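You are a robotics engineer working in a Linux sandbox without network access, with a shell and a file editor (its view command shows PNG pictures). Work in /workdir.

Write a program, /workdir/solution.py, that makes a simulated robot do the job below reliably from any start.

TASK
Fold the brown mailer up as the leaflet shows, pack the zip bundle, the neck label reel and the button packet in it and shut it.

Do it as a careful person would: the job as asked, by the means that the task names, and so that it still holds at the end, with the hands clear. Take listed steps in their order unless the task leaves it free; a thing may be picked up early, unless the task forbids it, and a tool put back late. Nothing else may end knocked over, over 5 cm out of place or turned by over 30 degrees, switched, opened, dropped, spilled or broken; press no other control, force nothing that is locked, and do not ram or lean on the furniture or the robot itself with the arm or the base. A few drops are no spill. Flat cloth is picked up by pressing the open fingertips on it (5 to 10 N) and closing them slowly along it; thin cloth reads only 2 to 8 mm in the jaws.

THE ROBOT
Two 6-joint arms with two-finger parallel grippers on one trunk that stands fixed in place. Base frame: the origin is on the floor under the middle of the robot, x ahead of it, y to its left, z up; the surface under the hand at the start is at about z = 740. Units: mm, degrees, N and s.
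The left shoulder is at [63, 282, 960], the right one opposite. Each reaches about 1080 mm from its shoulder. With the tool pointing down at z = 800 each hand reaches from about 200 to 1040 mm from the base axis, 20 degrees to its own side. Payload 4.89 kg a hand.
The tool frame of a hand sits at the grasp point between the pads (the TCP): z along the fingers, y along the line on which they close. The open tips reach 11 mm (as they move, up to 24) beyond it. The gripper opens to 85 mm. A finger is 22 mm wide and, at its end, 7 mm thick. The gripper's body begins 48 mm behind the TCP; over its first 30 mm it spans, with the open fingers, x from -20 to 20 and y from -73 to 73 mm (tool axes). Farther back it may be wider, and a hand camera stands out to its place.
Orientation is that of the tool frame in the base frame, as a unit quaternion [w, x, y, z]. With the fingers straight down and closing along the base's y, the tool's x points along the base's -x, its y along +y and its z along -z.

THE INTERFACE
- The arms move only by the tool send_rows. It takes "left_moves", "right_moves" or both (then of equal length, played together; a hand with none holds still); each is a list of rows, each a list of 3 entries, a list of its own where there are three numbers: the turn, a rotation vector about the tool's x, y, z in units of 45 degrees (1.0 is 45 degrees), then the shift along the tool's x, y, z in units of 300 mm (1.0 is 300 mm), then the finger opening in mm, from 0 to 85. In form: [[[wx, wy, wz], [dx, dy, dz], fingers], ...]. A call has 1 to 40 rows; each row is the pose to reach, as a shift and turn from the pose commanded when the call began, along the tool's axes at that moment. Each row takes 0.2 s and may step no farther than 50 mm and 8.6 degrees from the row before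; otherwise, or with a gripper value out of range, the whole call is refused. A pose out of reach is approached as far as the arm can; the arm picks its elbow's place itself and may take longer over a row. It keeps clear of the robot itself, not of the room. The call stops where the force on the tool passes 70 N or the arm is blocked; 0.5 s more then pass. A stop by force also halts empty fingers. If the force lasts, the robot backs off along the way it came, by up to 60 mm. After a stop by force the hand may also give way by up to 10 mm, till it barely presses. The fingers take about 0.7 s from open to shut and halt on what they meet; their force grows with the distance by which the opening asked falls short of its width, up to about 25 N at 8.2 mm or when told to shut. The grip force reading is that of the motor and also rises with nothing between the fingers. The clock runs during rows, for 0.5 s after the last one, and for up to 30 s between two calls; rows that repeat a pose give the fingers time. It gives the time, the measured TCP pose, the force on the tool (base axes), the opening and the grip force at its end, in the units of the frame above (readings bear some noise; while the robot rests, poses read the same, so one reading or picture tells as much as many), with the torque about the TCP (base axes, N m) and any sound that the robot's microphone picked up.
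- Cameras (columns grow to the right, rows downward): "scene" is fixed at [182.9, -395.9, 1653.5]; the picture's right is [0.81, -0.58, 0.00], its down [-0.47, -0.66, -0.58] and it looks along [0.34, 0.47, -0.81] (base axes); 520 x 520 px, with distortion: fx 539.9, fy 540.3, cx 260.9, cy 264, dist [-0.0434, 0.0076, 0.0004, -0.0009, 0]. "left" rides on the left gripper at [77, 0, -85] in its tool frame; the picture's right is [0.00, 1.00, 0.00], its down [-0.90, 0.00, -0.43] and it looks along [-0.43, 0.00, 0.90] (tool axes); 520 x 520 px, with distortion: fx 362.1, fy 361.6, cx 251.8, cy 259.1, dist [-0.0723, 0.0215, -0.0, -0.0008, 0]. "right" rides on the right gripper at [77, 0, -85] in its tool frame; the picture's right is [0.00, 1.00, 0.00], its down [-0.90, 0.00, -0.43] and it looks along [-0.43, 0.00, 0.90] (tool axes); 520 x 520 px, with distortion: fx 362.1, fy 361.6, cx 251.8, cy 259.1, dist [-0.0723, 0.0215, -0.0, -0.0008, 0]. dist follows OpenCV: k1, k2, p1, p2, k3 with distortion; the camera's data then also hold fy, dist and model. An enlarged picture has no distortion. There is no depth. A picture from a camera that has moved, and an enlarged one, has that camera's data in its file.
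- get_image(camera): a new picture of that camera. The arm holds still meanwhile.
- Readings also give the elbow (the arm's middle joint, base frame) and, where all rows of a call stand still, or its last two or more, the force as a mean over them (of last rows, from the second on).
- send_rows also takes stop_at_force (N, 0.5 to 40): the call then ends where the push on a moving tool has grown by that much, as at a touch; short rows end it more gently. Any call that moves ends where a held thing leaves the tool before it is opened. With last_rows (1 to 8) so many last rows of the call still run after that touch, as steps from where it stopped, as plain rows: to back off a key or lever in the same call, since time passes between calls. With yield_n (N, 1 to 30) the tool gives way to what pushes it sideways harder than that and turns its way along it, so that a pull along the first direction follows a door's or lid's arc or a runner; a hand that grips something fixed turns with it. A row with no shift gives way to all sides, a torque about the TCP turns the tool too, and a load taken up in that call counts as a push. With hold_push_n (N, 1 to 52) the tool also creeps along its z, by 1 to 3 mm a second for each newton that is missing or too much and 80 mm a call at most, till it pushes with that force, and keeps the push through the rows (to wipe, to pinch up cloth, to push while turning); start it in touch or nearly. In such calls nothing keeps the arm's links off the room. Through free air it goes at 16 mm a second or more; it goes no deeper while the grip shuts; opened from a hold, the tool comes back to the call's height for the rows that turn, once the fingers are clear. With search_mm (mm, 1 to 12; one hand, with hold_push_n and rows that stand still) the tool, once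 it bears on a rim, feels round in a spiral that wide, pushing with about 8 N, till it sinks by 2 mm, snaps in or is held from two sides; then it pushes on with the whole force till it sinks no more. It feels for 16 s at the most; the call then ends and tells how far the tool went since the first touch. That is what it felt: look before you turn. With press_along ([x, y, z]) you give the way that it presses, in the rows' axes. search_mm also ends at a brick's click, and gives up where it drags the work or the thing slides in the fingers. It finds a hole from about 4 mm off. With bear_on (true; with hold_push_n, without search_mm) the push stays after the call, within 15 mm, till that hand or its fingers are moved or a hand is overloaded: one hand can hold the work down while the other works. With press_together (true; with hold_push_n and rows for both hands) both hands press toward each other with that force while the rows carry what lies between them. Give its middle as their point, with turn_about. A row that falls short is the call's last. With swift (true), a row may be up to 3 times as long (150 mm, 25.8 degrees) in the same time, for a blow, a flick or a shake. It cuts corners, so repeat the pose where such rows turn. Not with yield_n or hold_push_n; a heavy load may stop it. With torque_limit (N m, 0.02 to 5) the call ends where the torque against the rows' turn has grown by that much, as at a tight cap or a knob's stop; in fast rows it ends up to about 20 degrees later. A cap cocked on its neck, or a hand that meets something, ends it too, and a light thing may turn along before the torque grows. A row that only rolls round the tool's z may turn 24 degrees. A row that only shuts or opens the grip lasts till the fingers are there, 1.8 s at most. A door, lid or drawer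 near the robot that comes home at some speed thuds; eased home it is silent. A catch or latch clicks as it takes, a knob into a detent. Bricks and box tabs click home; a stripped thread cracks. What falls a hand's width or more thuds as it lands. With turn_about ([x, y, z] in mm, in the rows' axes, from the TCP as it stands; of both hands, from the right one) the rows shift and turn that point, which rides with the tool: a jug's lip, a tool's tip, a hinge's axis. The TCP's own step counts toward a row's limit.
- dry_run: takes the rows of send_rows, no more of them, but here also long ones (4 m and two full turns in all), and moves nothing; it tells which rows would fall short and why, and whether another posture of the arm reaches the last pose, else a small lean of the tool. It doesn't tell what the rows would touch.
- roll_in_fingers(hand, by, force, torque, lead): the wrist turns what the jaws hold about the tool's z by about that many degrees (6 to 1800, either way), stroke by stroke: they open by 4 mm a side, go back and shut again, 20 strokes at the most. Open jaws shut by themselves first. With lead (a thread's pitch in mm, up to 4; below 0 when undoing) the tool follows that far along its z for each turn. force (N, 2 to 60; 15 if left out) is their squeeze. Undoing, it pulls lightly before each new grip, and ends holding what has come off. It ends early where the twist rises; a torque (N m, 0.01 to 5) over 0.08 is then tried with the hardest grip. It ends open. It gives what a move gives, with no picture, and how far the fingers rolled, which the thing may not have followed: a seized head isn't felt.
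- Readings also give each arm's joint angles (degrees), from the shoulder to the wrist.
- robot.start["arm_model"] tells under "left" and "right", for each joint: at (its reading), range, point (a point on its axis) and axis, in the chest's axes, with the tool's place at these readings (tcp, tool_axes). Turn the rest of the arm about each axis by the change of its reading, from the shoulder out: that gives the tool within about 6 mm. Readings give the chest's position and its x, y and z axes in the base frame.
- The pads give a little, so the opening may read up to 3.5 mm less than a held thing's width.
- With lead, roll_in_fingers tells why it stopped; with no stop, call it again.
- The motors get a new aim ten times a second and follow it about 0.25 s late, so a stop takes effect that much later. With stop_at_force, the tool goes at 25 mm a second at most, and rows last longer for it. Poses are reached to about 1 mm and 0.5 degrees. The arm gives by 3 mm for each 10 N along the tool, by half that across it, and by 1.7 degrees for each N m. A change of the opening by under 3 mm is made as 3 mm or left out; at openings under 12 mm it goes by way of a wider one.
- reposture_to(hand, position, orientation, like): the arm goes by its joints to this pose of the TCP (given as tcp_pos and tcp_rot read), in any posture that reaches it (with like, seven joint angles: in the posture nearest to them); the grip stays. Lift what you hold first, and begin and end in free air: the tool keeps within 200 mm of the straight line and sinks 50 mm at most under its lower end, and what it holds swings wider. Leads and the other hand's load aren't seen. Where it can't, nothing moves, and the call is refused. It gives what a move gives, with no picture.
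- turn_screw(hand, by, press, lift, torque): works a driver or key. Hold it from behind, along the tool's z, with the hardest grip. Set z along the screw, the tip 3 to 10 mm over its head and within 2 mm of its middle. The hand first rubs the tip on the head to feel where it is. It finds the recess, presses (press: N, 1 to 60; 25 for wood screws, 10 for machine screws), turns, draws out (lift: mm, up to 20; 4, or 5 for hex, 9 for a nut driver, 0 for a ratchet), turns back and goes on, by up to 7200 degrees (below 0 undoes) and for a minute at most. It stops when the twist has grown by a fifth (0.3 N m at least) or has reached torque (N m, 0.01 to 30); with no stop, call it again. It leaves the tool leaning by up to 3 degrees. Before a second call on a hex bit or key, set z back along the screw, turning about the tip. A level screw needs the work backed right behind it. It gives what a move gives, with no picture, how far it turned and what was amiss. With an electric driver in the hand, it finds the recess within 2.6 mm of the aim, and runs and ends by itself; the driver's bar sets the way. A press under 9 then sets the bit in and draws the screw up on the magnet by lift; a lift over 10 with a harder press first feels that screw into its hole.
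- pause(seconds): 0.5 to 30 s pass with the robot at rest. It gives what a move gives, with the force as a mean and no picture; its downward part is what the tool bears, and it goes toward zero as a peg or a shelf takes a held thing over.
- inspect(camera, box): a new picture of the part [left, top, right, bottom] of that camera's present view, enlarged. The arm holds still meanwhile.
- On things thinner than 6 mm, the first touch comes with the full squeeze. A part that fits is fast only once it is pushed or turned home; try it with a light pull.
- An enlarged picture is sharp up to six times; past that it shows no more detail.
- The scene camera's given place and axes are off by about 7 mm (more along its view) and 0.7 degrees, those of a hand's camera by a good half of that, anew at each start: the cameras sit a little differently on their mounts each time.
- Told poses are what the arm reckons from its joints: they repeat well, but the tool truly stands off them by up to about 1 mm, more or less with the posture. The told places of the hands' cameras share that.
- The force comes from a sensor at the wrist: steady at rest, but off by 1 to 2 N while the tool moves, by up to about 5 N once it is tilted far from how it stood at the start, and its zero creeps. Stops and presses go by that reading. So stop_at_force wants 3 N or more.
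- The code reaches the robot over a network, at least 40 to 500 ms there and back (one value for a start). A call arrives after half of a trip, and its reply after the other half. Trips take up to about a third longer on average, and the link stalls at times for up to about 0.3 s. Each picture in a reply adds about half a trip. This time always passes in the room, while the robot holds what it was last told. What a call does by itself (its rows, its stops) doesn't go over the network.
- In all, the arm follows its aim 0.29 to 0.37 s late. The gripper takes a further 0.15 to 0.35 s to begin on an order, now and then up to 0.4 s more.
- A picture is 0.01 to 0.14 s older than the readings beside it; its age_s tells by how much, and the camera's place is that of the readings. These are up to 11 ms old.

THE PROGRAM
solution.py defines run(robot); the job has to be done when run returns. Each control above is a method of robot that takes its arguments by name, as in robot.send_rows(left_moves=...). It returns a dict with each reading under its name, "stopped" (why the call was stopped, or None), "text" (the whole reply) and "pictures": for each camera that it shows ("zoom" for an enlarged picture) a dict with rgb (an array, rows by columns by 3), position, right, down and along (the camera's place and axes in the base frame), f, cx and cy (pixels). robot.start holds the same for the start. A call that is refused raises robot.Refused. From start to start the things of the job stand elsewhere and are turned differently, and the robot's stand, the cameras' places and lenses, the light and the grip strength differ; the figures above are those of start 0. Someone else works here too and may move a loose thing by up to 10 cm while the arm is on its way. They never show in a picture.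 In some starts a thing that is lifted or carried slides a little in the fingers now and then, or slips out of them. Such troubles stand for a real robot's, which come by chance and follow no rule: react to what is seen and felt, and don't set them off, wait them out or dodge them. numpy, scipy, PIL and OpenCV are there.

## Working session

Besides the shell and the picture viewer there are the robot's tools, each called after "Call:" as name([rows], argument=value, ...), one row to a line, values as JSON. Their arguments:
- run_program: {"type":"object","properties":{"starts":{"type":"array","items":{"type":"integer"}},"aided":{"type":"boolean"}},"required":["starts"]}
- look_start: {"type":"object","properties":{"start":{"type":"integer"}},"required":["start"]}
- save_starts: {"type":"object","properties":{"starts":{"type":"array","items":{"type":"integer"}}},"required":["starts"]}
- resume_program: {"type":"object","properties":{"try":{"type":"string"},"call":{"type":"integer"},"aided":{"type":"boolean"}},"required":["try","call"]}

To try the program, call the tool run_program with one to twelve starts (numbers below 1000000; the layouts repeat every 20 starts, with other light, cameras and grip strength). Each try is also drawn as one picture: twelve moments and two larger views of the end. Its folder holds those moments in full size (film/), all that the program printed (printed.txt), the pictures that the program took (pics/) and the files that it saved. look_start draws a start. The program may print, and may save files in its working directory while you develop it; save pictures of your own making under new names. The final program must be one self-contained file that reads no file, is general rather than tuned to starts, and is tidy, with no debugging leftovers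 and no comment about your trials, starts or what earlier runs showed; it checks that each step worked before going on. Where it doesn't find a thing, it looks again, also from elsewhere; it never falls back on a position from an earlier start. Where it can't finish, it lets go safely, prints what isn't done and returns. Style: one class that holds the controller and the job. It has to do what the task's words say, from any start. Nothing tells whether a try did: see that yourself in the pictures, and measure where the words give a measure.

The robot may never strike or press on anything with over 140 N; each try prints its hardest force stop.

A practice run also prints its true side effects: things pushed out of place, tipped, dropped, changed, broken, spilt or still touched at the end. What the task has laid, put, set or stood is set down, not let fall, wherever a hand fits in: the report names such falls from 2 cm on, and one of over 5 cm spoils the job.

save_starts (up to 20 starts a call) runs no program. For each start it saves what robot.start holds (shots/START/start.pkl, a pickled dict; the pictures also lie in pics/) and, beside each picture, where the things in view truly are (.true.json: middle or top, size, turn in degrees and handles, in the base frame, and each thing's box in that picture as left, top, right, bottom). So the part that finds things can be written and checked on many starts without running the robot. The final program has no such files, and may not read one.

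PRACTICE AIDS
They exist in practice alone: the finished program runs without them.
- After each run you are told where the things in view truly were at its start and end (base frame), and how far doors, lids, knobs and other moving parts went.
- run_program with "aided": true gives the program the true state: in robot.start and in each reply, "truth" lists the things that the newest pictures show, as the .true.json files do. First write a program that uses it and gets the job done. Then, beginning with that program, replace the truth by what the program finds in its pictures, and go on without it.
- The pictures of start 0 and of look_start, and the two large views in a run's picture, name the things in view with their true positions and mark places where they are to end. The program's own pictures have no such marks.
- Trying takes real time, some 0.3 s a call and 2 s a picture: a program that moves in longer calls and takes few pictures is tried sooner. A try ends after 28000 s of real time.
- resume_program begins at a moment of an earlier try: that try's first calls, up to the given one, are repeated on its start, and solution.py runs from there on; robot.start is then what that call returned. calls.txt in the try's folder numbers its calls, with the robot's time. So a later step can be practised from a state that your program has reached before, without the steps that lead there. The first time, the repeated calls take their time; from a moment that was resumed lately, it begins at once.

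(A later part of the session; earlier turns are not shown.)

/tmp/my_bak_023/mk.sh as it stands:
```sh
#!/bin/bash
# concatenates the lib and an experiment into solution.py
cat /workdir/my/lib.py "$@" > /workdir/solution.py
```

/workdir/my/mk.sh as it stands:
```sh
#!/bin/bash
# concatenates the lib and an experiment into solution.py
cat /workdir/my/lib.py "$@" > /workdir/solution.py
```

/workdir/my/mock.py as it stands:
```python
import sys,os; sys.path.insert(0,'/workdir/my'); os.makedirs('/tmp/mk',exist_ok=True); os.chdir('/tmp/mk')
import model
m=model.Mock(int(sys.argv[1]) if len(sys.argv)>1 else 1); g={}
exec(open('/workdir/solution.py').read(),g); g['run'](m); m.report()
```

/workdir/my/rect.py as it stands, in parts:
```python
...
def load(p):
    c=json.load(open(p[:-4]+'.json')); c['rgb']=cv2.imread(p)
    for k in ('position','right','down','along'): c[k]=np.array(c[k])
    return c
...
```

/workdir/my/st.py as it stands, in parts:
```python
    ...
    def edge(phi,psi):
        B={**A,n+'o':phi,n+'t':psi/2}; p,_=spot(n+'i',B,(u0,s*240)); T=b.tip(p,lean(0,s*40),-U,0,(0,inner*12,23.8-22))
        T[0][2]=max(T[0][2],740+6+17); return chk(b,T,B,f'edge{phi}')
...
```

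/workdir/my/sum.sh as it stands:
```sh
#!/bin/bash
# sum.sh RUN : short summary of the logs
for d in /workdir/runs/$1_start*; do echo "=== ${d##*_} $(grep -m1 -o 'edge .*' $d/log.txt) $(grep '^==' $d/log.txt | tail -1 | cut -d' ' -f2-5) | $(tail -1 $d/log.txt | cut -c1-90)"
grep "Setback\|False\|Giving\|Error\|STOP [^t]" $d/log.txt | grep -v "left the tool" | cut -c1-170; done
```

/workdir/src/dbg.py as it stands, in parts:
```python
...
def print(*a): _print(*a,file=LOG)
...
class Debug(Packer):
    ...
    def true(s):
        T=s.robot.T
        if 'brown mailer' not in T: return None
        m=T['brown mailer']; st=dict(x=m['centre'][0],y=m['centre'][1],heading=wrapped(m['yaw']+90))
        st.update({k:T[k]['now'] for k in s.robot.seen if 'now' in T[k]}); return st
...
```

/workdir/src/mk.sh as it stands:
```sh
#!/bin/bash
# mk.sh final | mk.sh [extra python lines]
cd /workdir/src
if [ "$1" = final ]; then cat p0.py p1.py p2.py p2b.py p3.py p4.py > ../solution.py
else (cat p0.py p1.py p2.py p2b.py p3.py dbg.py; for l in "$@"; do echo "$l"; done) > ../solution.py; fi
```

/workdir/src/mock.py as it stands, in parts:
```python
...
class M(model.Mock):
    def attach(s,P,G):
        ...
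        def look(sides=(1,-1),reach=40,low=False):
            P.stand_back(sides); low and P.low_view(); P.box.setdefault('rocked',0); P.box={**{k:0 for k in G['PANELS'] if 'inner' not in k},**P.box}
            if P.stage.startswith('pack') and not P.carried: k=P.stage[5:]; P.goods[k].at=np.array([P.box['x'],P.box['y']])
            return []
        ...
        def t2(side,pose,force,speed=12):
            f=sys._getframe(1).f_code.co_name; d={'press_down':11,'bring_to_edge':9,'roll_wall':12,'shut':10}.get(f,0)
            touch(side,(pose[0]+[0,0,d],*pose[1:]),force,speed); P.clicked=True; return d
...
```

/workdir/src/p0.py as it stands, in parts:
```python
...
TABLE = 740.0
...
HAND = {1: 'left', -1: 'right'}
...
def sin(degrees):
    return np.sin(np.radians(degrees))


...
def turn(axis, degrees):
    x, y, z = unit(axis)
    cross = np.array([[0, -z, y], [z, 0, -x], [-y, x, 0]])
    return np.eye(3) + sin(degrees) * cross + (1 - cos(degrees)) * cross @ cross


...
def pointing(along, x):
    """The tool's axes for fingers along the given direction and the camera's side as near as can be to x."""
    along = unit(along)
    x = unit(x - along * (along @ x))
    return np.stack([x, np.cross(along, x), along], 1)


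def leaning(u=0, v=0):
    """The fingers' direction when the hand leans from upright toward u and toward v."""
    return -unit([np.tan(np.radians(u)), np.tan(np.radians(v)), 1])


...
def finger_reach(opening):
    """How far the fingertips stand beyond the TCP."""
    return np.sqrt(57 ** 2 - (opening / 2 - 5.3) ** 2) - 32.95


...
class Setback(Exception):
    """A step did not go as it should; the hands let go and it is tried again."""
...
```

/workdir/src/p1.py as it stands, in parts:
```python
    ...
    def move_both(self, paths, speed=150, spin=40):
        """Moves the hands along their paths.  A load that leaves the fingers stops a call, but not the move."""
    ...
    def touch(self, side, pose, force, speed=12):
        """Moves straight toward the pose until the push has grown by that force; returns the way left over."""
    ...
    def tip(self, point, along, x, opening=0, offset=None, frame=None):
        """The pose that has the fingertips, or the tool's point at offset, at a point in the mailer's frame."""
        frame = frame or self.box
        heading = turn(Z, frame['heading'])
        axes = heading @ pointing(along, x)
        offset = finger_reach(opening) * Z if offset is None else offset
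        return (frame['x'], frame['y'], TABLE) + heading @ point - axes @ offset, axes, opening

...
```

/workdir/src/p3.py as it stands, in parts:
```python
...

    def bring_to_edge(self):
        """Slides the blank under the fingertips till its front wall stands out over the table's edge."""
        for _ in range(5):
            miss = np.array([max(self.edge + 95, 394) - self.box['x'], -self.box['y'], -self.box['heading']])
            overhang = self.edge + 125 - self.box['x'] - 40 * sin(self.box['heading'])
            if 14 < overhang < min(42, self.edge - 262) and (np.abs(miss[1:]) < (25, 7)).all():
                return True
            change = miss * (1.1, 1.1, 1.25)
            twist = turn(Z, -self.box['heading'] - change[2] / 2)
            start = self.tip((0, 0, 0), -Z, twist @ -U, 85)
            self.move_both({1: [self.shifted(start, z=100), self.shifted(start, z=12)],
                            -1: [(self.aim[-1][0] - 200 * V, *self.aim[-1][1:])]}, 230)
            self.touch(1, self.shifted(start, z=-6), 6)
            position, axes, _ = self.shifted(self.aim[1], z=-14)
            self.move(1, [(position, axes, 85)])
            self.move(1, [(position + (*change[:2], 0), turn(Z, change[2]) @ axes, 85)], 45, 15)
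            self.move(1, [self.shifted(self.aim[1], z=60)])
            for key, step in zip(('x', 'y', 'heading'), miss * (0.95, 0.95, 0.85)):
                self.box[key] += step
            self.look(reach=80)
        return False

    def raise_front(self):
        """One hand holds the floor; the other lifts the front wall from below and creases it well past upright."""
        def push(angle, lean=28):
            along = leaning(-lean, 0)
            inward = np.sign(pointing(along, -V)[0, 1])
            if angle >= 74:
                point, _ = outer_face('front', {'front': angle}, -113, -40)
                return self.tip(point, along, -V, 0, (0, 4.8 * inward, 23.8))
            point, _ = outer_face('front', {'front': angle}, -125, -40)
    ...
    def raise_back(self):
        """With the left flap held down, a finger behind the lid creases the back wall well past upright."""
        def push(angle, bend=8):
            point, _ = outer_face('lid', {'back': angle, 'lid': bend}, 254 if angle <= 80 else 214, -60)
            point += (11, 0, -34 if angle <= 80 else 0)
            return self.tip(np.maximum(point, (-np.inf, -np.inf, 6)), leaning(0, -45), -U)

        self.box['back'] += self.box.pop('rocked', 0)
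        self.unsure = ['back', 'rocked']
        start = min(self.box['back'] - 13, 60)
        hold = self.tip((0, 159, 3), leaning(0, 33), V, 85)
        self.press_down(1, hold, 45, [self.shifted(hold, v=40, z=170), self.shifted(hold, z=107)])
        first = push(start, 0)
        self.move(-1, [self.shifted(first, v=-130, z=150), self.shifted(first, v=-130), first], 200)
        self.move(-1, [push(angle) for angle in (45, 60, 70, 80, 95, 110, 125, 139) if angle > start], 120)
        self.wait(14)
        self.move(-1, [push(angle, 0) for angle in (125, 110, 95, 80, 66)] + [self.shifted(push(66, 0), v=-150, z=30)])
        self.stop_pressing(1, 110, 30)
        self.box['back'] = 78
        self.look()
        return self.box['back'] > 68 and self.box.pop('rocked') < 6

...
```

```bash
cd /workdir/src && cat > ed.py <<'E'
def edit(fn,pairs):
    s=open('/workdir/src/'+fn).read()
    for a,b in pairs:
        if isinstance(a,tuple):
            i=s.index(a[0]); j=s.index(a[1],i); s=s[:i]+b+s[j:]
        else:
            assert s.count(a)==1,(a,s.count(a))
            s=s.replace(a,b)
    open('/workdir/src/'+fn,'w').write(s)
E
python3 - <<'E'
from ed import edit
edit('p3.py',[(('    def bring_to_edge','    def raise_front'),'''    def bring_to_edge(self):
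        """Slides the blank under a fingertip on each side flap till its front wall overhangs the table's edge."""
        def on_flap(side, share, z):
            x, y, heading = now + share * miss
            spot = (x, y, TABLE + z + finger_reach(0)) + turn(Z, heading) @ V * side * 150
            return spot, pointing(-Z, side * V), 0

        for _ in range(5):
            now = np.array([self.box[key] for key in ('x', 'y', 'heading')])
            miss = (max(self.edge + 95, 394), 0, 0) - now
            overhang = self.edge + 125 - self.box['x'] - 40 * sin(self.box['heading'])
            if 14 < overhang < min(42, self.edge - 262) and (np.abs(miss[1:]) < (25, 6)).all():
                return True
            self.move_both({side: [on_flap(side, 0, 150), on_flap(side, 0, 24)] for side in HAND}, 200)
            for side in HAND:
                if not 0 < self.touch(side, on_flap(side, 0, -8), 5, 20) < 18:
                    raise Setback('a fingertip did not meet the flat blank')
            self.move_both({side: [on_flap(side, 0, -4)] for side in HAND})
            self.move_both({side: [on_flap(side, share, -4) for share in np.linspace(0.15, 1.05, 7)] for side in HAND}, 60)
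            self.move_both({side: [on_flap(side, 1.05, z) for z in (20, 150)] for side in HAND})
            self.box.update(zip(('x', 'y', 'heading'), now + miss))
            self.look(reach=80)
        return False

'''),
("hold = self.tip((0, 159, 3), leaning(0, 33), V, 85)","hold = self.tip((9, 159, 3), leaning(0, 33), V, 70)")])
edit('mock.py',[("'bring_to_edge':9","'bring_to_edge':10")])
E
./mk.sh; for a in "10 450" "15 300" "13 450" "7 400" "16 298" "9 450" "12 450"; do echo "--- $a"; python3 mock.py $a 2>&1 | grep  "raise_front\|raise_back\|rror" | grep -v "chest    17\|gap      28.7"; done; python3 - <<'E'
import json
for s in range(20):
    T={t['name']:t for c in ('left','right','scene') for t in json.load(open(f'/workdir/shots/{s}/pics/000_{c}.true.json'))['things']}
    m=T['brown mailer']; print(s,[round(v) for v in m['centre'][:2]],round(m['yaw']+90),end=' | ')
E
```

```text
--- 10 450
--- 15 300
raise_front           beam      6.1 call 43 right raise_front:795
--- 13 450
--- 7 400
--- 16 298
raise_front           beam      5.1 call 34 right raise_front:795
--- 9 450
--- 12 450
0 [533, 40] 11 | 1 [522, 34] -9 | 2 [615, 96] -4 | 3 [581, 27] -7 | 4 [472, 31] -22 | 5 [506, -3] 11 | 6 [457, 30] 19 | 7 [523, -46] 19 | 8 [579, 92] -37 | 9 [511, 72] -21 | 10 [663, 159] -67 | 11 [526, 107] 1 | 12 [590, 130] -14 | 13 [663, 74] 32 | 14 [489, 168] 10 | 15 [480, 21] -42 | 16 [426, 113] -6 | 17 [585, 66] 11 | 18 [600, 38] -5 | 19 [452, 6] -14 | 
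```

Call:
run_program(starts=[30,35,33,24,28,36], aided=true)

```text
start 30: the program ran to its end; ended at 653 s after 298 calls; force stops 0; side effects: none; picture: runs/029_start30/film.png
truly, at the start (base frame, mm): brown mailer middle [663.0, 159.0, 741.0], turned -157.0 degrees; zip bundle middle [620.0, 359.0, 748.0], turned -164.0 degrees; brown mailer inside top [665.0, 156.0, 743.0], turned -157.0 degrees; neck label reel middle [513.0, -110.0, 748.0], turned 9.0 degrees; button packet middle [673.0, -204.0, 748.0], turned 68.0 degrees; brown mailer front wall middle [628.0, 241.0, 741.0], turned to 0.0 degrees (shut 90.0, open 0.0); brown mailer right front ear middle [524.0, 195.0, 741.0], turned to -0.0 degrees (shut 90.0, open 0.0); brown mailer left front ear middle [733.0, 285.0, 741.0], turned to -0.0 degrees (shut 90.0, open 0.0); brown mailer right outer wall middle [545.0, 108.0, 741.0], turned to -0.0 degrees (shut 90.0, open 0.0); brown mailer right wall top middle [509.0, 93.0, 741.0], turned to -0.0 degrees (shut 90.0, open 0.0); brown mailer left outer wall middle [782.0, 210.0, 741.0], turned to -0.0 degrees (shut 90.0, open 0.0); brown mailer right lid wing middle [633.0, -46.0, 741.0], turned to 0.0 degrees (shut 90.0, open 0.0); brown mailer right inner wall middle [474.0, 78.0, 741.0], turned to 0.0 degrees (shut 90.0, open 0.0); brown mailer tuck flap middle [766.0, -81.0, 741.0], turned to -0.0 degrees (shut 90.0, open 0.0); brown mailer back wall middle [698.0, 77.0, 741.0], turned to -0.0 degrees (shut 90.0, open 0.0); brown mailer left wall top middle [817.0, 226.0, 741.0], turned to 0.0 degrees (shut 90.0, open 0.0)
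truly, at the end (base frame, mm): brown mailer left wall top middle [555.0, 93.0, 813.0], turned to 89.7 degrees (shut 90.0, open 0.0); brown mailer right wall top middle [556.0, -88.0, 813.0], turned to 89.2 degrees (shut 90.0, open 0.0); brown mailer left lid wing middle [557.0, 84.0, 784.0], turned to 90.2 degrees (shut 90.0, open 0.0); brown mailer right lid wing middle [558.0, -80.0, 784.0], turned to 89.8 degrees (shut 90.0, open 0.0); brown mailer lid middle [556.0, 3.0, 810.0], turned to 91.5 degrees (shut 90.0, open 0.0); brown mailer left outer wall middle [555.0, 96.0, 777.0], turned to 89.6 degrees (shut 90.0, open 0.0); brown mailer left inner wall middle [555.0, 89.0, 778.0], turned to 89.8 degrees (shut 90.0, open 0.0); brown mailer right outer wall middle [556.0, -91.0, 777.0], turned to 89.6 degrees (shut 90.0, open 0.0); brown mailer right inner wall middle [556.0, -84.0, 778.0], turned to 90.2 degrees (shut 90.0, open 0.0); brown mailer back wall middle [609.0, 3.0, 777.0], turned to 91.0 degrees (shut 90.0, open 0.0); brown mailer front wall middle [501.0, 2.0, 777.0], turned to 89.3 degrees (shut 90.0, open 0.0); brown mailer tuck flap middle [504.0, 2.0, 776.0], turned to 88.2 degrees (shut 90.0, open 0.0)
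truly, parts that move: brown mailer front wall turns from 90 (shut) to 0 (open) degrees: 0 at the start, 0 to 139.3 on the way, 89.3 at the end; brown mailer right front ear turns from 90 (shut) to 0 (open) degrees: -0 at the start, -8.8 to 147.1 on the way, 89.5 at the end; brown mailer left front ear turns from 90 (shut) to 0 (open) degrees: -0 at the start, -8.8 to 147.8 on the way, 89.5 at the end; brown mailer right outer wall turns from 90 (shut) to 0 (open) degrees: -0 at the start, -0.1 to 90.3 on the way, 89.6 at the end; brown mailer right wall top turns from 90 (shut) to 0 (open) degrees: -0 at the start, -0 to 99.2 on the way, 89.2 at the end; brown mailer left outer wall turns from 90 (shut) to 0 (open) degrees: -0 at the start, -0 to 90.5 on the way, 89.6 at the end; brown mailer right lid wing turns from 90 (shut) to 0 (open) degrees: 0 at the start, 0 to 156.7 on the way, 89.8 at the end; brown mailer right inner wall turns from 90 (shut) to 0 (open) degrees: 0 at the start, 0 to 98.8 on the way, 90.2 at the end

start 35: the program ran to its end; ended at 669 s after 307 calls; force stops 0; side effects: none; picture: runs/029_start35/film.png
truly, at the start (base frame, mm): brown mailer middle [480.0, 21.0, 741.0], turned -132.0 degrees; zip bundle middle [566.0, 340.0, 748.0], turned 125.0 degrees; brown mailer inside top [483.0, 18.0, 743.0], turned -132.0 degrees; neck label reel middle [599.0, -314.0, 748.0], turned -107.0 degrees; button packet middle [458.0, -221.0, 748.0], turned 102.0 degrees; brown mailer right lid wing middle [539.0, -178.0, 741.0], turned to 0.0 degrees (shut 90.0, open 0.0); brown mailer left inner wall middle [618.0, 174.0, 741.0], turned to 0.0 degrees (shut 90.0, open 0.0); brown mailer left wall top middle [593.0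, 145.0, 741.0], turned to 0.0 degrees (shut 90.0, open 0.0); brown mailer left outer wall middle [567.0, 116.0, 741.0], turned to -0.0 degrees (shut 90.0, open 0.0); brown mailer tuck flap middle [675.0, -155.0, 741.0], turned to -0.0 degrees (shut 90.0, open 0.0); brown mailer left front ear middle [491.0, 164.0, 741.0], turned to -0.0 degrees (shut 90.0, open 0.0); brown mailer left back ear middle [622.0, 46.0, 741.0], turned to 0.0 degrees (shut 90.0, open 0.0); brown mailer lid middle [612.0, -98.0, 741.0], turned to -0.0 degrees (shut 90.0, open 0.0); brown mailer right back ear middle [469.0, -123.0, 741.0], turned to 0.0 degrees (shut 90.0, open 0.0); brown mailer front wall middle [414.0, 80.0, 741.0], turned to 0.0 degrees (shut 90.0, open 0.0); brown mailer left lid wing middle [684.0, -17.0, 741.0], turned to 0.0 degrees (shut 90.0, open 0.0)
truly, at the end (base frame, mm): brown mailer left wall top middle [445.0, 92.0, 812.0], turned to 91.0 degrees (shut 90.0, open 0.0); brown mailer right wall top middle [446.0, -88.0, 813.0], turned to 89.1 degrees (shut 90.0, open 0.0); brown mailer left lid wing middle [447.0, 83.0, 784.0], turned to 91.1 degrees (shut 90.0, open 0.0); brown mailer right lid wing middle [448.0, -80.0, 784.0], turned to 89.3 degrees (shut 90.0, open 0.0); brown mailer lid middle [446.0, 2.0, 810.0], turned to 91.4 degrees (shut 90.0, open 0.0); brown mailer left outer wall middle [445.0, 95.0, 777.0], turned to 89.6 degrees (shut 90.0, open 0.0); brown mailer right outer wall middle [446.0, -92.0, 777.0], turned to 89.6 degrees (shut 90.0, open 0.0); brown mailer left inner wall middle [445.0, 88.0, 777.0], turned to 88.4 degrees (shut 90.0, open 0.0); brown mailer right inner wall middle [446.0, -84.0, 778.0], turned to 90.3 degrees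 (shut 90.0, open 0.0); brown mailer back wall middle [499.0, 2.0, 777.0], turned to 91.1 degrees (shut 90.0, open 0.0); brown mailer front wall middle [391.0, 2.0, 777.0], turned to 89.3 degrees (shut 90.0, open 0.0); brown mailer tuck flap middle [394.0, 2.0, 776.0], turned to 88.2 degrees (shut 90.0, open 0.0)
truly, parts that move: brown mailer right lid wing turns from 90 (shut) to 0 (open) degrees: 0 at the start, 0 to 156 on the way, 89.3 at the end; brown mailer left inner wall turns from 90 (shut) to 0 (open) degrees: 0 at the start, 0 to 101.7 on the way, 88.4 at the end; brown mailer left wall top turns from 90 (shut) to 0 (open) degrees: 0 at the start, 0 to 91.6 on the way, 91 at the end; brown mailer left outer wall turns from 90 (shut) to 0 (open) degrees: -0 at the start, -0 to 90.6 on the way, 89.6 at the end; brown mailer tuck flap turns from 90 (shut) to 0 (open) degrees: -0 at the start, -0 to 115.5 on the way, 88.2 at the end; brown mailer left front ear turns from 90 (shut) to 0 (open) degrees: -0 at the start, -8.5 to 148.8 on the way, 89.5 at the end; brown mailer left back ear turns from 90 (shut) to 0 (open) degrees: 0 at the start, -4.6 to 147.2 on the way, 89.5 at the end; brown mailer lid turns from 90 (shut) to 0 (open) degrees: -0 at the start, -1.5 to 91.5 on the way, 91.4 at the end

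start 33: the program ran to its end; ended at 722 s after 298 calls; force stops 0; side effects: none; picture: runs/029_start33/film.png
truly, at the start (base frame, mm): brown mailer middle [663.0, 74.0, 741.0], turned -58.0 degrees; zip bundle middle [778.0, 429.0, 748.0], turned 173.0 degrees; brown mailer inside top [667.0, 76.0, 743.0], turned -58.0 degrees; neck label reel middle [860.0, -168.0, 748.0], turned -48.0 degrees; button packet middle [653.0, -291.0, 748.0], turned -141.0 degrees; brown mailer right inner wall middle [772.0, -102.0, 741.0], turned to 0.0 degrees (shut 90.0, open 0.0); brown mailer right front ear middle [648.0, -70.0, 741.0], turned to -0.0 degrees (shut 90.0, open 0.0); brown mailer right wall top middle [751.0, -69.0, 741.0], turned to 0.0 degrees (shut 90.0, open 0.0); brown mailer left wall top middle [575.0, 216.0, 741.0], turned to 0.0 degrees (shut 90.0, open 0.0); brown mailer left inner wall middle [555.0, 249.0, 741.0], turned to 0.0 degrees (shut 90.0, open 0.0); brown mailer left outer wall middle [595.0, 183.0, 741.0], turned to -0.0 degrees (shut 90.0, open 0.0); brown mailer right outer wall middle [731.0, -36.0, 741.0], turned to -0.0 degrees (shut 90.0, open 0.0); brown mailer left front ear middle [528.0, 124.0, 741.0], turned to -0.0 degrees (shut 90.0, open 0.0); brown mailer left back ear middle [678.0, 217.0, 741.0], turned to 0.0 degrees (shut 90.0, open 0.0); brown mailer left lid wing middle [757.0, 259.0, 741.0], turned to 0.0 degrees (shut 90.0, open 0.0); brown mailer front wall middle [587.0, 27.0, 741.0], turned to 0.0 degrees (shut 90.0, open 0.0)
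truly, at the end (base frame, mm): brown mailer right wall top middle [557.0, -90.0, 813.0], turned to 89.3 degrees (shut 90.0, open 0.0); brown mailer left wall top middle [555.0, 91.0, 813.0], turned to 88.7 degrees (shut 90.0, open 0.0); brown mailer right lid wing middle [558.0, -81.0, 784.0], turned to 90.5 degrees (shut 90.0, open 0.0); brown mailer left lid wing middle [557.0, 82.0, 784.0], turned to 90.6 degrees (shut 90.0, open 0.0); brown mailer lid middle [556.0, 0.0, 810.0], turned to 91.5 degrees (shut 90.0, open 0.0); brown mailer right outer wall middle [557.0, -93.0, 777.0], turned to 89.6 degrees (shut 90.0, open 0.0); brown mailer left outer wall middle [555.0, 94.0, 777.0], turned to 89.6 degrees (shut 90.0, open 0.0); brown mailer right inner wall middle [557.0, -86.0, 778.0], turned to 90.1 degrees (shut 90.0, open 0.0); brown mailer left inner wall middle [555.0, 87.0, 778.0], turned to 90.8 degrees (shut 90.0, open 0.0); brown mailer back wall middle [609.0, 1.0, 777.0], turned to 91.1 degrees (shut 90.0, open 0.0); brown mailer front wall middle [501.0, 0.0, 777.0], turned to 89.3 degrees (shut 90.0, open 0.0); brown mailer tuck flap middle [504.0, 0.0, 776.0], turned to 88.2 degrees (shut 90.0, open 0.0)
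truly, parts that move: brown mailer right inner wall turns from 90 (shut) to 0 (open) degrees: 0 at the start, 0 to 109.7 on the way, 90.1 at the end; brown mailer right front ear turns from 90 (shut) to 0 (open) degrees: -0 at the start, -9.6 to 145.6 on the way, 89.5 at the end; brown mailer right wall top turns from 90 (shut) to 0 (open) degrees: 0 at the start, 0 to 98.8 on the way, 89.3 at the end; brown mailer left wall top turns from 90 (shut) to 0 (open) degrees: 0 at the start, -0.2 to 89.7 on the way, 88.7 at the end; brown mailer left inner wall turns from 90 (shut) to 0 (open) degrees: 0 at the start, 0 to 102.5 on the way, 90.8 at the end; brown mailer left outer wall turns from 90 (shut) to 0 (open) degrees: -0 at the start, -0.1 to 90.4 on the way, 89.6 at the end; brown mailer right outer wall turns from 90 (shut) to 0 (open) degrees: -0 at the start, -0 to 90.3 on the way, 89.6 at the end; brown mailer left front ear turns from 90 (shut) to 0 (open) degrees: -0 at the start, -9.6 to 144.6 on the way, 89.5 at the end

start 24: the program ran to its end; ended at 651 s after 298 calls; force stops 0; side effects: none; picture: runs/029_start24/film.png
truly, at the start (base frame, mm): brown mailer middle [472.0, 31.0, 741.0], turned -112.0 degrees; zip bundle middle [428.0, 469.0, 748.0], turned 140.0 degrees; brown mailer inside top [476.0, 30.0, 743.0], turned -112.0 degrees; neck label reel middle [634.0, -311.0, 748.0], turned -9.0 degrees; button packet middle [392.0, -299.0, 748.0], turned -48.0 degrees; brown mailer right lid wing middle [596.0, -135.0, 741.0], turned to 0.0 degrees (shut 90.0, open 0.0); brown mailer left inner wall middle [549.0, 223.0, 741.0], turned to 0.0 degrees (shut 90.0, open 0.0); brown mailer left wall top middle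 [534.0, 187.0, 741.0], turned to 0.0 degrees (shut 90.0, open 0.0); brown mailer left outer wall middle [520.0, 151.0, 741.0], turned to -0.0 degrees (shut 90.0, open 0.0); brown mailer left front ear middle [433.0, 170.0, 741.0], turned to -0.0 degrees (shut 90.0, open 0.0); brown mailer right back ear middle [511.0, -107.0, 741.0], turned to 0.0 degrees (shut 90.0, open 0.0); brown mailer left back ear middle [596.0, 104.0, 741.0], turned to 0.0 degrees (shut 90.0, open 0.0); brown mailer right inner wall middle [395.0, -160.0, 741.0], turned to 0.0 degrees (shut 90.0, open 0.0); brown mailer right wall top middle [409.0, -124.0, 741.0], turned to 0.0 degrees (shut 90.0, open 0.0); brown mailer right outer wall middle [424.0, -88.0, 741.0], turned to -0.0 degrees (shut 90.0, open 0.0); brown mailer front wall middle [389.0, 65.0, 741.0], turned to 0.0 degrees (shut 90.0, open 0.0)
truly, at the end (base frame, mm): brown mailer right wall top middle [447.0, -91.0, 812.0], turned to 91.2 degrees (shut 90.0, open 0.0); brown mailer left wall top middle [446.0, 90.0, 813.0], turned to 87.4 degrees (shut 90.0, open 0.0); brown mailer right lid wing middle [449.0, -82.0, 784.0], turned to 90.8 degrees (shut 90.0, open 0.0); brown mailer left lid wing middle [448.0, 81.0, 784.0], turned to 90.1 degrees (shut 90.0, open 0.0); brown mailer lid middle [447.0, -1.0, 810.0], turned to 91.5 degrees (shut 90.0, open 0.0); brown mailer right outer wall middle [447.0, -94.0, 777.0], turned to 89.6 degrees (shut 90.0, open 0.0); brown mailer left outer wall middle [446.0, 93.0, 777.0], turned to 89.6 degrees (shut 90.0, open 0.0); brown mailer right inner wall middle [447.0, -87.0, 777.0], turned to 88.2 degrees (shut 90.0, open 0.0); brown mailer left inner wall middle [446.0, 86.0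, 778.0], turned to 92.0 degrees (shut 90.0, open 0.0); brown mailer back wall middle [500.0, 0.0, 777.0], turned to 91.1 degrees (shut 90.0, open 0.0); brown mailer front wall middle [392.0, -1.0, 777.0], turned to 89.3 degrees (shut 90.0, open 0.0); brown mailer tuck flap middle [395.0, -1.0, 776.0], turned to 88.2 degrees (shut 90.0, open 0.0)
truly, parts that move: brown mailer right lid wing turns from 90 (shut) to 0 (open) degrees: 0 at the start, 0 to 156.8 on the way, 90.8 at the end; brown mailer left inner wall turns from 90 (shut) to 0 (open) degrees: 0 at the start, 0 to 110 on the way, 92 at the end; brown mailer left wall top turns from 90 (shut) to 0 (open) degrees: 0 at the start, -0.2 to 88.3 on the way, 87.4 at the end; brown mailer left outer wall turns from 90 (shut) to 0 (open) degrees: -0 at the start, -0 to 90.4 on the way, 89.6 at the end; brown mailer left front ear turns from 90 (shut) to 0 (open) degrees: -0 at the start, -6.6 to 144.7 on the way, 89.5 at the end; brown mailer right back ear turns from 90 (shut) to 0 (open) degrees: 0 at the start, -1 to 146.6 on the way, 89.5 at the end; brown mailer left back ear turns from 90 (shut) to 0 (open) degrees: 0 at the start, -4.6 to 145.7 on the way, 89.5 at the end; brown mailer right inner wall turns from 90 (shut) to 0 (open) degrees: 0 at the start, 0 to 99.5 on the way, 88.2 at the end

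start 28: the program ran to its end; ended at 647 s after 297 calls; force stops 0; side effects: none; picture: runs/029_start28/film.png
truly, at the start (base frame, mm): brown mailer middle [579.0, 92.0, 741.0], turned -127.0 degrees; zip bundle middle [529.0, 411.0, 748.0], turned -176.0 degrees; brown mailer inside top [582.0, 89.0, 743.0], turned -127.0 degrees; neck label reel middle [477.0, -245.0, 748.0], turned -92.0 degrees; button packet middle [694.0, -198.0, 748.0], turned 103.0 degrees; brown mailer left front ear middle [576.0, 236.0, 741.0], turned to -0.0 degrees (shut 90.0, open 0.0); brown mailer left inner wall middle [702.0, 257.0, 741.0], turned to 0.0 degrees (shut 90.0, open 0.0); brown mailer left wall top middle [679.0, 226.0, 741.0], turned to 0.0 degrees (shut 90.0, open 0.0); brown mailer left outer wall middle [656.0, 195.0, 741.0], turned to -0.0 degrees (shut 90.0, open 0.0); brown mailer right lid wing middle [655.0, -101.0, 741.0], turned to 0.0 degrees (shut 90.0, open 0.0); brown mailer right back ear middle [581.0, -52.0, 741.0], turned to 0.0 degrees (shut 90.0, open 0.0); brown mailer right inner wall middle [455.0, -73.0, 741.0], turned to 0.0 degrees (shut 90.0, open 0.0); brown mailer front wall middle [507.0, 145.0, 741.0], turned to 0.0 degrees (shut 90.0, open 0.0); brown mailer right wall top middle [478.0, -43.0, 741.0], turned to 0.0 degrees (shut 90.0, open 0.0); brown mailer left back ear middle [717.0, 130.0, 741.0], turned to 0.0 degrees (shut 90.0, open 0.0); brown mailer right outer wall middle [501.0, -12.0, 741.0], turned to -0.0 degrees (shut 90.0, open 0.0)
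truly, at the end (base frame, mm): brown mailer left wall top middle [519.0, 90.0, 813.0], turned to 88.1 degrees (shut 90.0, open 0.0); brown mailer right wall top middle [520.0, -90.0, 813.0], turned to 89.4 degrees (shut 90.0, open 0.0); brown mailer right lid wing middle [522.0, -82.0, 784.0], turned to 89.4 degrees (shut 90.0, open 0.0); brown mailer left lid wing middle [521.0, 82.0, 784.0], turned to 90.3 degrees (shut 90.0, open 0.0); brown mailer lid middle [520.0, 0.0, 810.0], turned to 91.4 degrees (shut 90.0, open 0.0); brown mailer right outer wall middle [520.0, -94.0, 777.0], turned to 89.6 degrees (shut 90.0, open 0.0); brown mailer left outer wall middle [519.0, 93.0, 777.0], turned to 89.6 degrees (shut 90.0, open 0.0); brown mailer left inner wall middle [519.0, 86.0, 778.0], turned to 91.3 degrees (shut 90.0, open 0.0); brown mailer right inner wall middle [520.0, -87.0, 778.0], turned to 90.0 degrees (shut 90.0, open 0.0); brown mailer back wall middle [573.0, 0.0, 777.0], turned to 91.1 degrees (shut 90.0, open 0.0); brown mailer front wall middle [465.0, 0.0, 777.0], turned to 89.3 degrees (shut 90.0, open 0.0); brown mailer tuck flap middle [468.0, 0.0, 776.0], turned to 88.2 degrees (shut 90.0, open 0.0)
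truly, parts that move: brown mailer left front ear turns from 90 (shut) to 0 (open) degrees: -0 at the start, -8.4 to 145.5 on the way, 89.5 at the end; brown mailer left inner wall turns from 90 (shut) to 0 (open) degrees: 0 at the start, 0 to 109.8 on the way, 91.3 at the end; brown mailer left wall top turns from 90 (shut) to 0 (open) degrees: 0 at the start, -0.2 to 90.5 on the way, 88.1 at the end; brown mailer left outer wall turns from 90 (shut) to 0 (open) degrees: -0 at the start, -1.7 to 90.4 on the way, 89.6 at the end; brown mailer right lid wing turns from 90 (shut) to 0 (open) degrees: 0 at the start, 0 to 159.2 on the way, 89.4 at the end; brown mailer right back ear turns from 90 (shut) to 0 (open) degrees: 0 at the start, -1 to 150.1 on the way, 89.5 at the end; brown mailer right inner wall turns from 90 (shut) to 0 (open) degrees: 0 at the start, 0 to 99.7 on the way, 90 at the end; brown mailer front wall turns from 90 (shut) to 0 (open) degrees: 0 at the start, 0 to 139.2 on the way, 89.3 at the end

start 36: the program ran to its end; ended at 303 s after 148 calls; force stops 0; side effects: none; picture: runs/029_start36/film.png
truly, at the start (base frame, mm): brown mailer middle [426.0, 113.0, 741.0], turned -96.0 degrees; zip bundle middle [618.0, 430.0, 748.0], turned -19.0 degrees; brown mailer inside top [430.0, 113.0, 743.0], turned -96.0 degrees; neck label reel middle [422.0, -244.0, 748.0], turned 61.0 degrees; button packet middle [508.0, -197.0, 748.0], turned -57.0 degrees; brown mailer right inner wall middle [404.0, -92.0, 741.0], turned to 0.0 degrees (shut 90.0, open 0.0); brown mailer right back ear middle [502.0, -10.0, 741.0], turned to 0.0 degrees (shut 90.0, open 0.0); brown mailer right lid wing middle [591.0, -13.0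, 741.0], turned to 0.0 degrees (shut 90.0, open 0.0); brown mailer right wall top middle [408.0, -54.0, 741.0], turned to 0.0 degrees (shut 90.0, open 0.0); brown mailer right outer wall middle [413.0, -15.0, 741.0], turned to -0.0 degrees (shut 90.0, open 0.0); brown mailer left inner wall middle [448.0, 318.0, 741.0], turned to 0.0 degrees (shut 90.0, open 0.0); brown mailer left wall top middle [444.0, 280.0, 741.0], turned to 0.0 degrees (shut 90.0, open 0.0); brown mailer left back ear middle [526.0, 217.0, 741.0], turned to 0.0 degrees (shut 90.0, open 0.0); brown mailer left lid wing middle [613.0, 202.0, 741.0], turned to 0.0 degrees (shut 90.0, open 0.0); brown mailer right front ear middle [326.0, 9.0, 741.0], turned to -0.0 degrees (shut 90.0, open 0.0); brown mailer left outer wall middle [440.0, 241.0, 741.0], turned to -0.0 degrees (shut 90.0, open 0.0)
truly, at the end (base frame, mm): brown mailer middle [515.0, -29.0, 794.0], turned -57.0 degrees; zip bundle middle [618.0, 430.0, 748.0], turned -19.0 degrees; brown mailer inside top [517.0, -28.0, 790.0], turned -57.0 degrees; neck label reel middle [501.0, -391.0, 748.0], turned 96.0 degrees; button packet middle [602.0, -390.0, 748.0], turned -90.0 degrees; brown mailer left front ear middle [481.0, 71.0, 851.0], turned to 57.3 degrees (shut 90.0, open 0.0); brown mailer right front ear middle [587.0, -118.0, 868.0], turned to -0.9 degrees (shut 90.0, open 0.0); brown mailer front wall middle [526.0, -22.0, 868.0], turned to 66.4 degrees (shut 90.0, open 0.0); brown mailer left inner wall middle [504.0, 116.0, 812.0], turned to 70.2 degrees (shut 90.0, open 0.0); brown mailer left wall top middle [469.0, 122.0, 805.0], turned to 30.8 degrees (shut 90.0, open 0.0); brown mailer left outer wall middle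 [466.0, 85.0, 799.0], turned to 36.1 degrees (shut 90.0, open 0.0); brown mailer right outer wall middle [585.0, -137.0, 794.0], turned to 0.1 degrees (shut 90.0, open 0.0); brown mailer left back ear middle [505.0, 74.0, 765.0], turned to 84.4 degrees (shut 90.0, open 0.0); brown mailer right wall top middle [606.0, -170.0, 794.0], turned to 0.4 degrees (shut 90.0, open 0.0); brown mailer right inner wall middle [627.0, -202.0, 794.0], turned to 0.5 degrees (shut 90.0, open 0.0); brown mailer left lid wing middle [571.0, 136.0, 742.0], turned to 1.4 degrees (shut 90.0, open 0.0)
truly, parts that move: brown mailer right inner wall turns from 90 (shut) to 0 (open) degrees: 0 at the start, 0 to 1.3 on the way, 0.5 at the end; brown mailer right back ear turns from 90 (shut) to 0 (open) degrees: 0 at the start, -4.9 to 5.6 on the way, -1.3 at the end; brown mailer right lid wing turns from 90 (shut) to 0 (open) degrees: 0 at the start, -3.3 to 0.4 on the way, -0.7 at the end; brown mailer right wall top turns from 90 (shut) to 0 (open) degrees: 0 at the start, 0 to 1.6 on the way, 0.4 at the end; brown mailer right outer wall turns from 90 (shut) to 0 (open) degrees: -0 at the start, -0 to 2.7 on the way, 0.1 at the end; brown mailer left inner wall turns from 90 (shut) to 0 (open) degrees: 0 at the start, 0 to 123.5 on the way, 70.2 at the end; brown mailer left wall top turns from 90 (shut) to 0 (open) degrees: 0 at the start, 0 to 66.9 on the way, 30.8 at the end; brown mailer left back ear turns from 90 (shut) to 0 (open) degrees: 0 at the start, -4.5 to 147.4 on the way, 84.4 at the end
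```

```bash
/workdir/my/sum.sh 029
```

```text
=== start24 edge 300.0 shut t=609 call 278 | The mailer is packed and shut.
Setback: the zip bundle is not in the fingers
=== start28 edge 402.0 shut t=605 call 277 | The mailer is packed and shut.
=== start30 edge 448.0 shut t=610 call 278 | The mailer is packed and shut.
=== start33 edge 450.0 shut t=673 call 278 | The mailer is packed and shut.
=== start35 edge 300.0 shut t=628 call 287 | The mailer is packed and shut.
=== start36 edge 300.0 close_side 1 t=177 call | Not done: closing the left side, closing the right side, packing the neck label reel, pack
RESULT close_side 1 False
Setback: the left hand fell short of its pose
Giving up: the mailer was not found as it should be
```

```bash
cd /workdir; sed -n '/== close_side 1/,/RESULT/p' runs/029_start36/log.txt | sed 's/ e\[[^]]*\]//g' | cut -c1-175; grep "^LOOK" runs/029_start36/log.txt | tail -5 | cut -c1-200
```

```text
== close_side 1 t=177 call 78 edge 300.0
  #79 pinch:815 |r p[ 64. -98.  50.] F[ 0. -1.  0.] o40.9 c[0.8 2. ] z2 h1 f=81 b=79
  #80 pinch:816 |r p[ 64. -98.  50.] F[ 0. -1.  0.] o2.8 c[0.8 2. ] z2 h-0 f=81 b=78
  #81 close_side:988 |r p[ 121. -107.   52.] F[ 1. -1.  9.] o2.8 c[ 57.7 -10.6] z2 h4 f=81 b=87
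  #82 stand_back:291 |l p[ 15. 140. 320.] F[-0.  0.  0.] o85.0 c[0. 2.] z2 h0 f=81 b=87
LOOK #83 close_side 1 [445.2   0.5   0. ] f=81 b=87 rfe=-2 rT=2 (170 0.99) ERR [ 0.2 -1.5  0. ] 
  #84 close_side:1002 |l p[ 59. 203. 165.] F[ 1. -0. -1.] o0.0 c[-0.2  1.5] z2 h-0 f=81 b=87
  #85 fold_ear:915 |l p[ 85. 146.  40.] F[ 1. -1. -1.] o0.0 c[-0.2  1.5] z2 h-0 b=87
  #86 fold_ear:918 |l p[40. 82. 42.] F[ 1. -2. -2.] o36.4 c[-1.2  0.5] z2 h-0 b=87 lbe=147
  #88 fold_ear:921 |l p[ 36. 187.  52.] F[ 0. -1. -2.] o33.2 c[-0.2  1.5] z2 h-0 b=87 lbe=85
  #89 fold_ear:915 |l p[-90. 146.  38.] F[ 1. -1. -1.] o0.0 c[-0.2  1.5] z2 h-0 b=87
  #90 fold_ear:918 |l p[-45.  91.  48.] F[-13.  48.  15.] o31.5 c[  0.8 -16.5] z6 h5 b=89 lfe=53 lbe=85 lO=-10 lT=7 rbe=5 rO=3
  #92 fold_ear:921 |l p[-40. 186.  52.] F[ 1. -1. -1.] o34.6 c[1.8 0.5] z4 h-1 b=87 lfe=29 lbe=85 lO=-4 rO=2
  #93 close_side:1005 |l p[-39. 195.  92.] F[ 1. -1. -1.] o34.6 c[1.8 0.5] z4 h-0 b=87 lfe=29 lO=-4 rO=2
  #94 roll_wall:949 |r p[  63. -106.   64.] F[-1. -1. -0.] o2.8 |l p[-12. 280.  83.] F[ 1. -1. -2.] o0.0 c[ 0.8 -0.5] z30 h-1 f=83 b=79 rO=2
  #95 roll_wall:950 |l p[-13. 240.  24.] F[-1.  8.  1.] o0.0 c[ 1.8 -5.5] z25 h-0 b=77 lO=-10 lT=12 lI=13 rO=2 rT=2
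  #96 roll_wall:951 |r p[  57. -100.   51.] F[-1. -6.  8.] o2.8 c[ 0.8 -0.5] z4 h-0 b=86 lO=7 lT=6 lI=6
  #97 roll_wall:952 |l p[-12. 121. 127.] F[-0.  1.  1.] o50.0 c[0.8 0.5] z3 h-0 b=87 lfe=85 lbe=89 lO=83 lT=20 lI=9
  #98 roll_wall:955 |l p[-12.  83.  91.] F[0. 1. 2.] o44.1 c[0.8 0.5] z3 h-0 b=87 lfe=93 lbe=89 lO=89 lT=67 lI=22
  #99 roll_wall:957 |l p[-12.  81.  85.] F[1. 1. 3.] o44.1 c[0.8 0.5] z2 h-0 b=87 lfe=94 lbe=90 lO=90 lT=66 lI=36
  #100 roll_wall:957 |l p[-12.  79.  78.] F[-0.  0.  2.] o41.3 c[0.8 0.5] z2 h-0 b=87 lfe=93 lbe=90 lO=90 lT=60 lI=59
  #101 roll_wall:957 |l p[-12.  79.  70.] F[0. 1. 3.] o37.4 c[ 0.8 -0.5] z2 h-0 b=87 lfe=90 lbe=89 lO=89 lT=56 lI=77
  #102 roll_wall:957 |l p[-12.  78.  60.] F[-0.  2.  6.] o33.6 c[ 0.8 -0.5] z1 h-0 b=87 lfe=90 lbe=89 lO=89 lT=50 lI=98
  #103 roll_wall:959 |l p[-12.  73.  44.] F[-1.  2.  4.] o44.8 c[ 0.8 -0.5] z2 h-0 f=56 b=87 lfe=90 lbe=89 lO=89 lT=48 lI=98
  #104 roll_wall:961 |l p[-12.  74.  34.] F[-3.  6. 14.] o45.8 c[ 0.8 -0.5] z1 h-0 f=56 b=87 lfe=91 lbe=93 lO=90 lT=46 lI=104
  #105 roll_wall:961 |l p[-12.  78.  33.] F[-3.  3. 10.] o36.4 c[ 0.8 -0.5] z2 h-0 f=56 b=87 lfe=90 lbe=90 lO=90 lT=45 lI=112
  #106 roll_wall:961 |l p[-12.  82.  33.] F[-2. -1.  6.] o27.6 c[ 0.8 -0.5] z1 h-0 f=57 b=87 lfe=89 lbe=90 lO=90 lT=47 lI=116
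  #107 roll_wall:961 |l p[-12.  85.  33.] F[ 2. -5.  3.] o21.3 c[0.8 0.5] z2 h-0 f=57 b=87 lfe=90 lbe=90 lO=90 lT=50 lI=119
  #108 roll_wall:961 |l p[-13.  88.  32.] F[-1. -4.  3.] o14.0 c[-0.2  0.5] z1 h-0 f=57 b=87 lfe=90 lbe=90 lO=90 lT=52 lI=123
  #109 roll_wall:961 |l p[-13.  90.  32.] F[-1.  2. -0.] o9.1 c[0.8 0.5] z2 h-0 f=58 b=87 lfe=90 lbe=90 lO=90 lT=56 lI=124
  #110 roll_wall:963 |l p[-12.  88.  34.] F[ 0. -6.  4.] o26.9 c[0.8 0.5] z1 h-1 f=58 b=87 lfe=90 lbe=90 lO=90 lT=47 lI=120
  #111 roll_wall:964 |l p[-12.  90. 117.] F[-0.  0. -0.] o25.9 c[-0.2  0.5] z2 h-0 b=87 lfe=66 lbe=85 lO=47 lT=34 lI=72
  #112 roll_wall:965 |l p[-12.  90. 117.] F[-0.  3.  2.] o6.3 c[ 0.8 -0.5] z2 h-0 b=87 lfe=62 lbe=85 lO=42 lT=35 lI=69
  #113 roll_wall:966 |l p[-13.  89. 108.] F[-2.  0.  7.] o0.0 c[ 0.8 -0.5] z1 h-0 b=87 lfe=57 lbe=85 lO=36 lT=32 lI=84
  #114 roll_wall:968 |l p[-13.  89. 108.] F[ 0. -0.  3.] o0.0 c[-0.2 -0.5] z2 h-0 b=87 lfe=58 lbe=85 lO=37 lT=29 lI=86 STOP touch
  #115 roll_wall:968 |l p[-12.  89. 108.] F[ 0. -0.  4.] o0.0 c[ 0.8 -0.5] z2 h-0 b=87 lfe=58 lbe=85 lO=37 lT=29 lI=87 STOP touch
  #116 roll_wall:969 |l p[-12.  90. 145.] F[-0.  0. -0.] o0.0 c[-0.2 -0.5] z2 h-0 b=87 lfe=58 lbe=85 lT=31 lI=71 STOP stopped in row 3 (left hand): the held thing left the too
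  #117 roll_wall:969 |l p[-12.  91. 153.] F[ 0. -0. -0.] o0.0 c[-0.2 -0.5] z2 h-0 b=87 lfe=58 lbe=85 lT=31 lI=71
  #118 roll_wall:970 |l p[-37. 150. 183.] F[-1. -0. -0.] o0.0 c[-0.2 -0.5] z2 h-0 b=87 lT=31 lI=71
  #119 close_side:1008 |r p[ 56. -99.  51.] F[ 0. -1.  0.] o38.1 c[-0.2 -0.5] z1 h-0 b=80 lT=31 lI=71
  #120 close_side:1009 |r p[  56. -189.   84.] F[-0. -1.  0.] o38.1 c[-0.2 -0.5] z1 h-0 lfe=58 lO=37 lT=31 lI=71
  #121 stand_back:291 |l p[ 15. 140. 320.] F[-0.  0. -1.] o85.0 |r p[  15. -144.  321.] F[ 0. -1. -0.] o85.0 c[-0.2 -0.5] z1 h-0 lfe=58 lbe=85 lO=37 lT=31 lI=71
LOOK #123 close_side 1 [452.1  40.2  -2. ] f=86 b=84 Lid=2 tF=15 lfe=91 lbe=90 lW=-7 lO=94 lT=97 rfe=-2 rO=2 rT=3 (111 0.95) ERR [ 7.1 40.2 -2. ] tF+15 lfe+33 lbe+6 lW-7 lO+57
RESULT close_side 1 False
LOOK #78 raise_back [388.1  16.1  -3.5] f=82 b=79 Lid=2 lT=2 rfe=-2 rT=2 (436 0.99) ERR [-0.9 -1.9 -0.5] 
LOOK #83 close_side 1 [445.2   0.5   0. ] f=81 b=87 rfe=-2 rT=2 (170 0.99) ERR [ 0.2 -1.5  0. ] 
LOOK #123 close_side 1 [452.1  40.2  -2. ] f=86 b=84 Lid=2 tF=15 lfe=91 lbe=90 lW=-7 lO=94 lT=97 rfe=-2 rO=2 rT=3 (111 0.95) ERR [ 7.1 40.2 -2. ] tF+15 lfe+33 lbe+6 lW-7 lO+57 lT+67
LOOK #132 close_side 1 [448.2  -8.1  30.7] f=85 b=83 tF=26 lfe=91 lbe=90 lW=-7 lO=87 lT=93 rfe=-2 rW=17 rO=4 rT=6 (58 0.98) ERR [ 3.2 10.9 31.7] f+19 b-4 Lid+7 tF+26 lbe+6 rbe+4 rW+20 rT+4
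LOOK #148 close_side 1 [448.2  -8.1  30.7] f=85 b=83 tF=26 lfe=91 lbe=90 lW=-7 lO=87 lT=93 rfe=-2 rW=17 rO=4 rT=6 (38 0.69) ERR [-66.8  20.9  -2.3] f+19 lfe+33 lbe+6 lW-9 lO+51 lT+62 rO+4 rT+5
```

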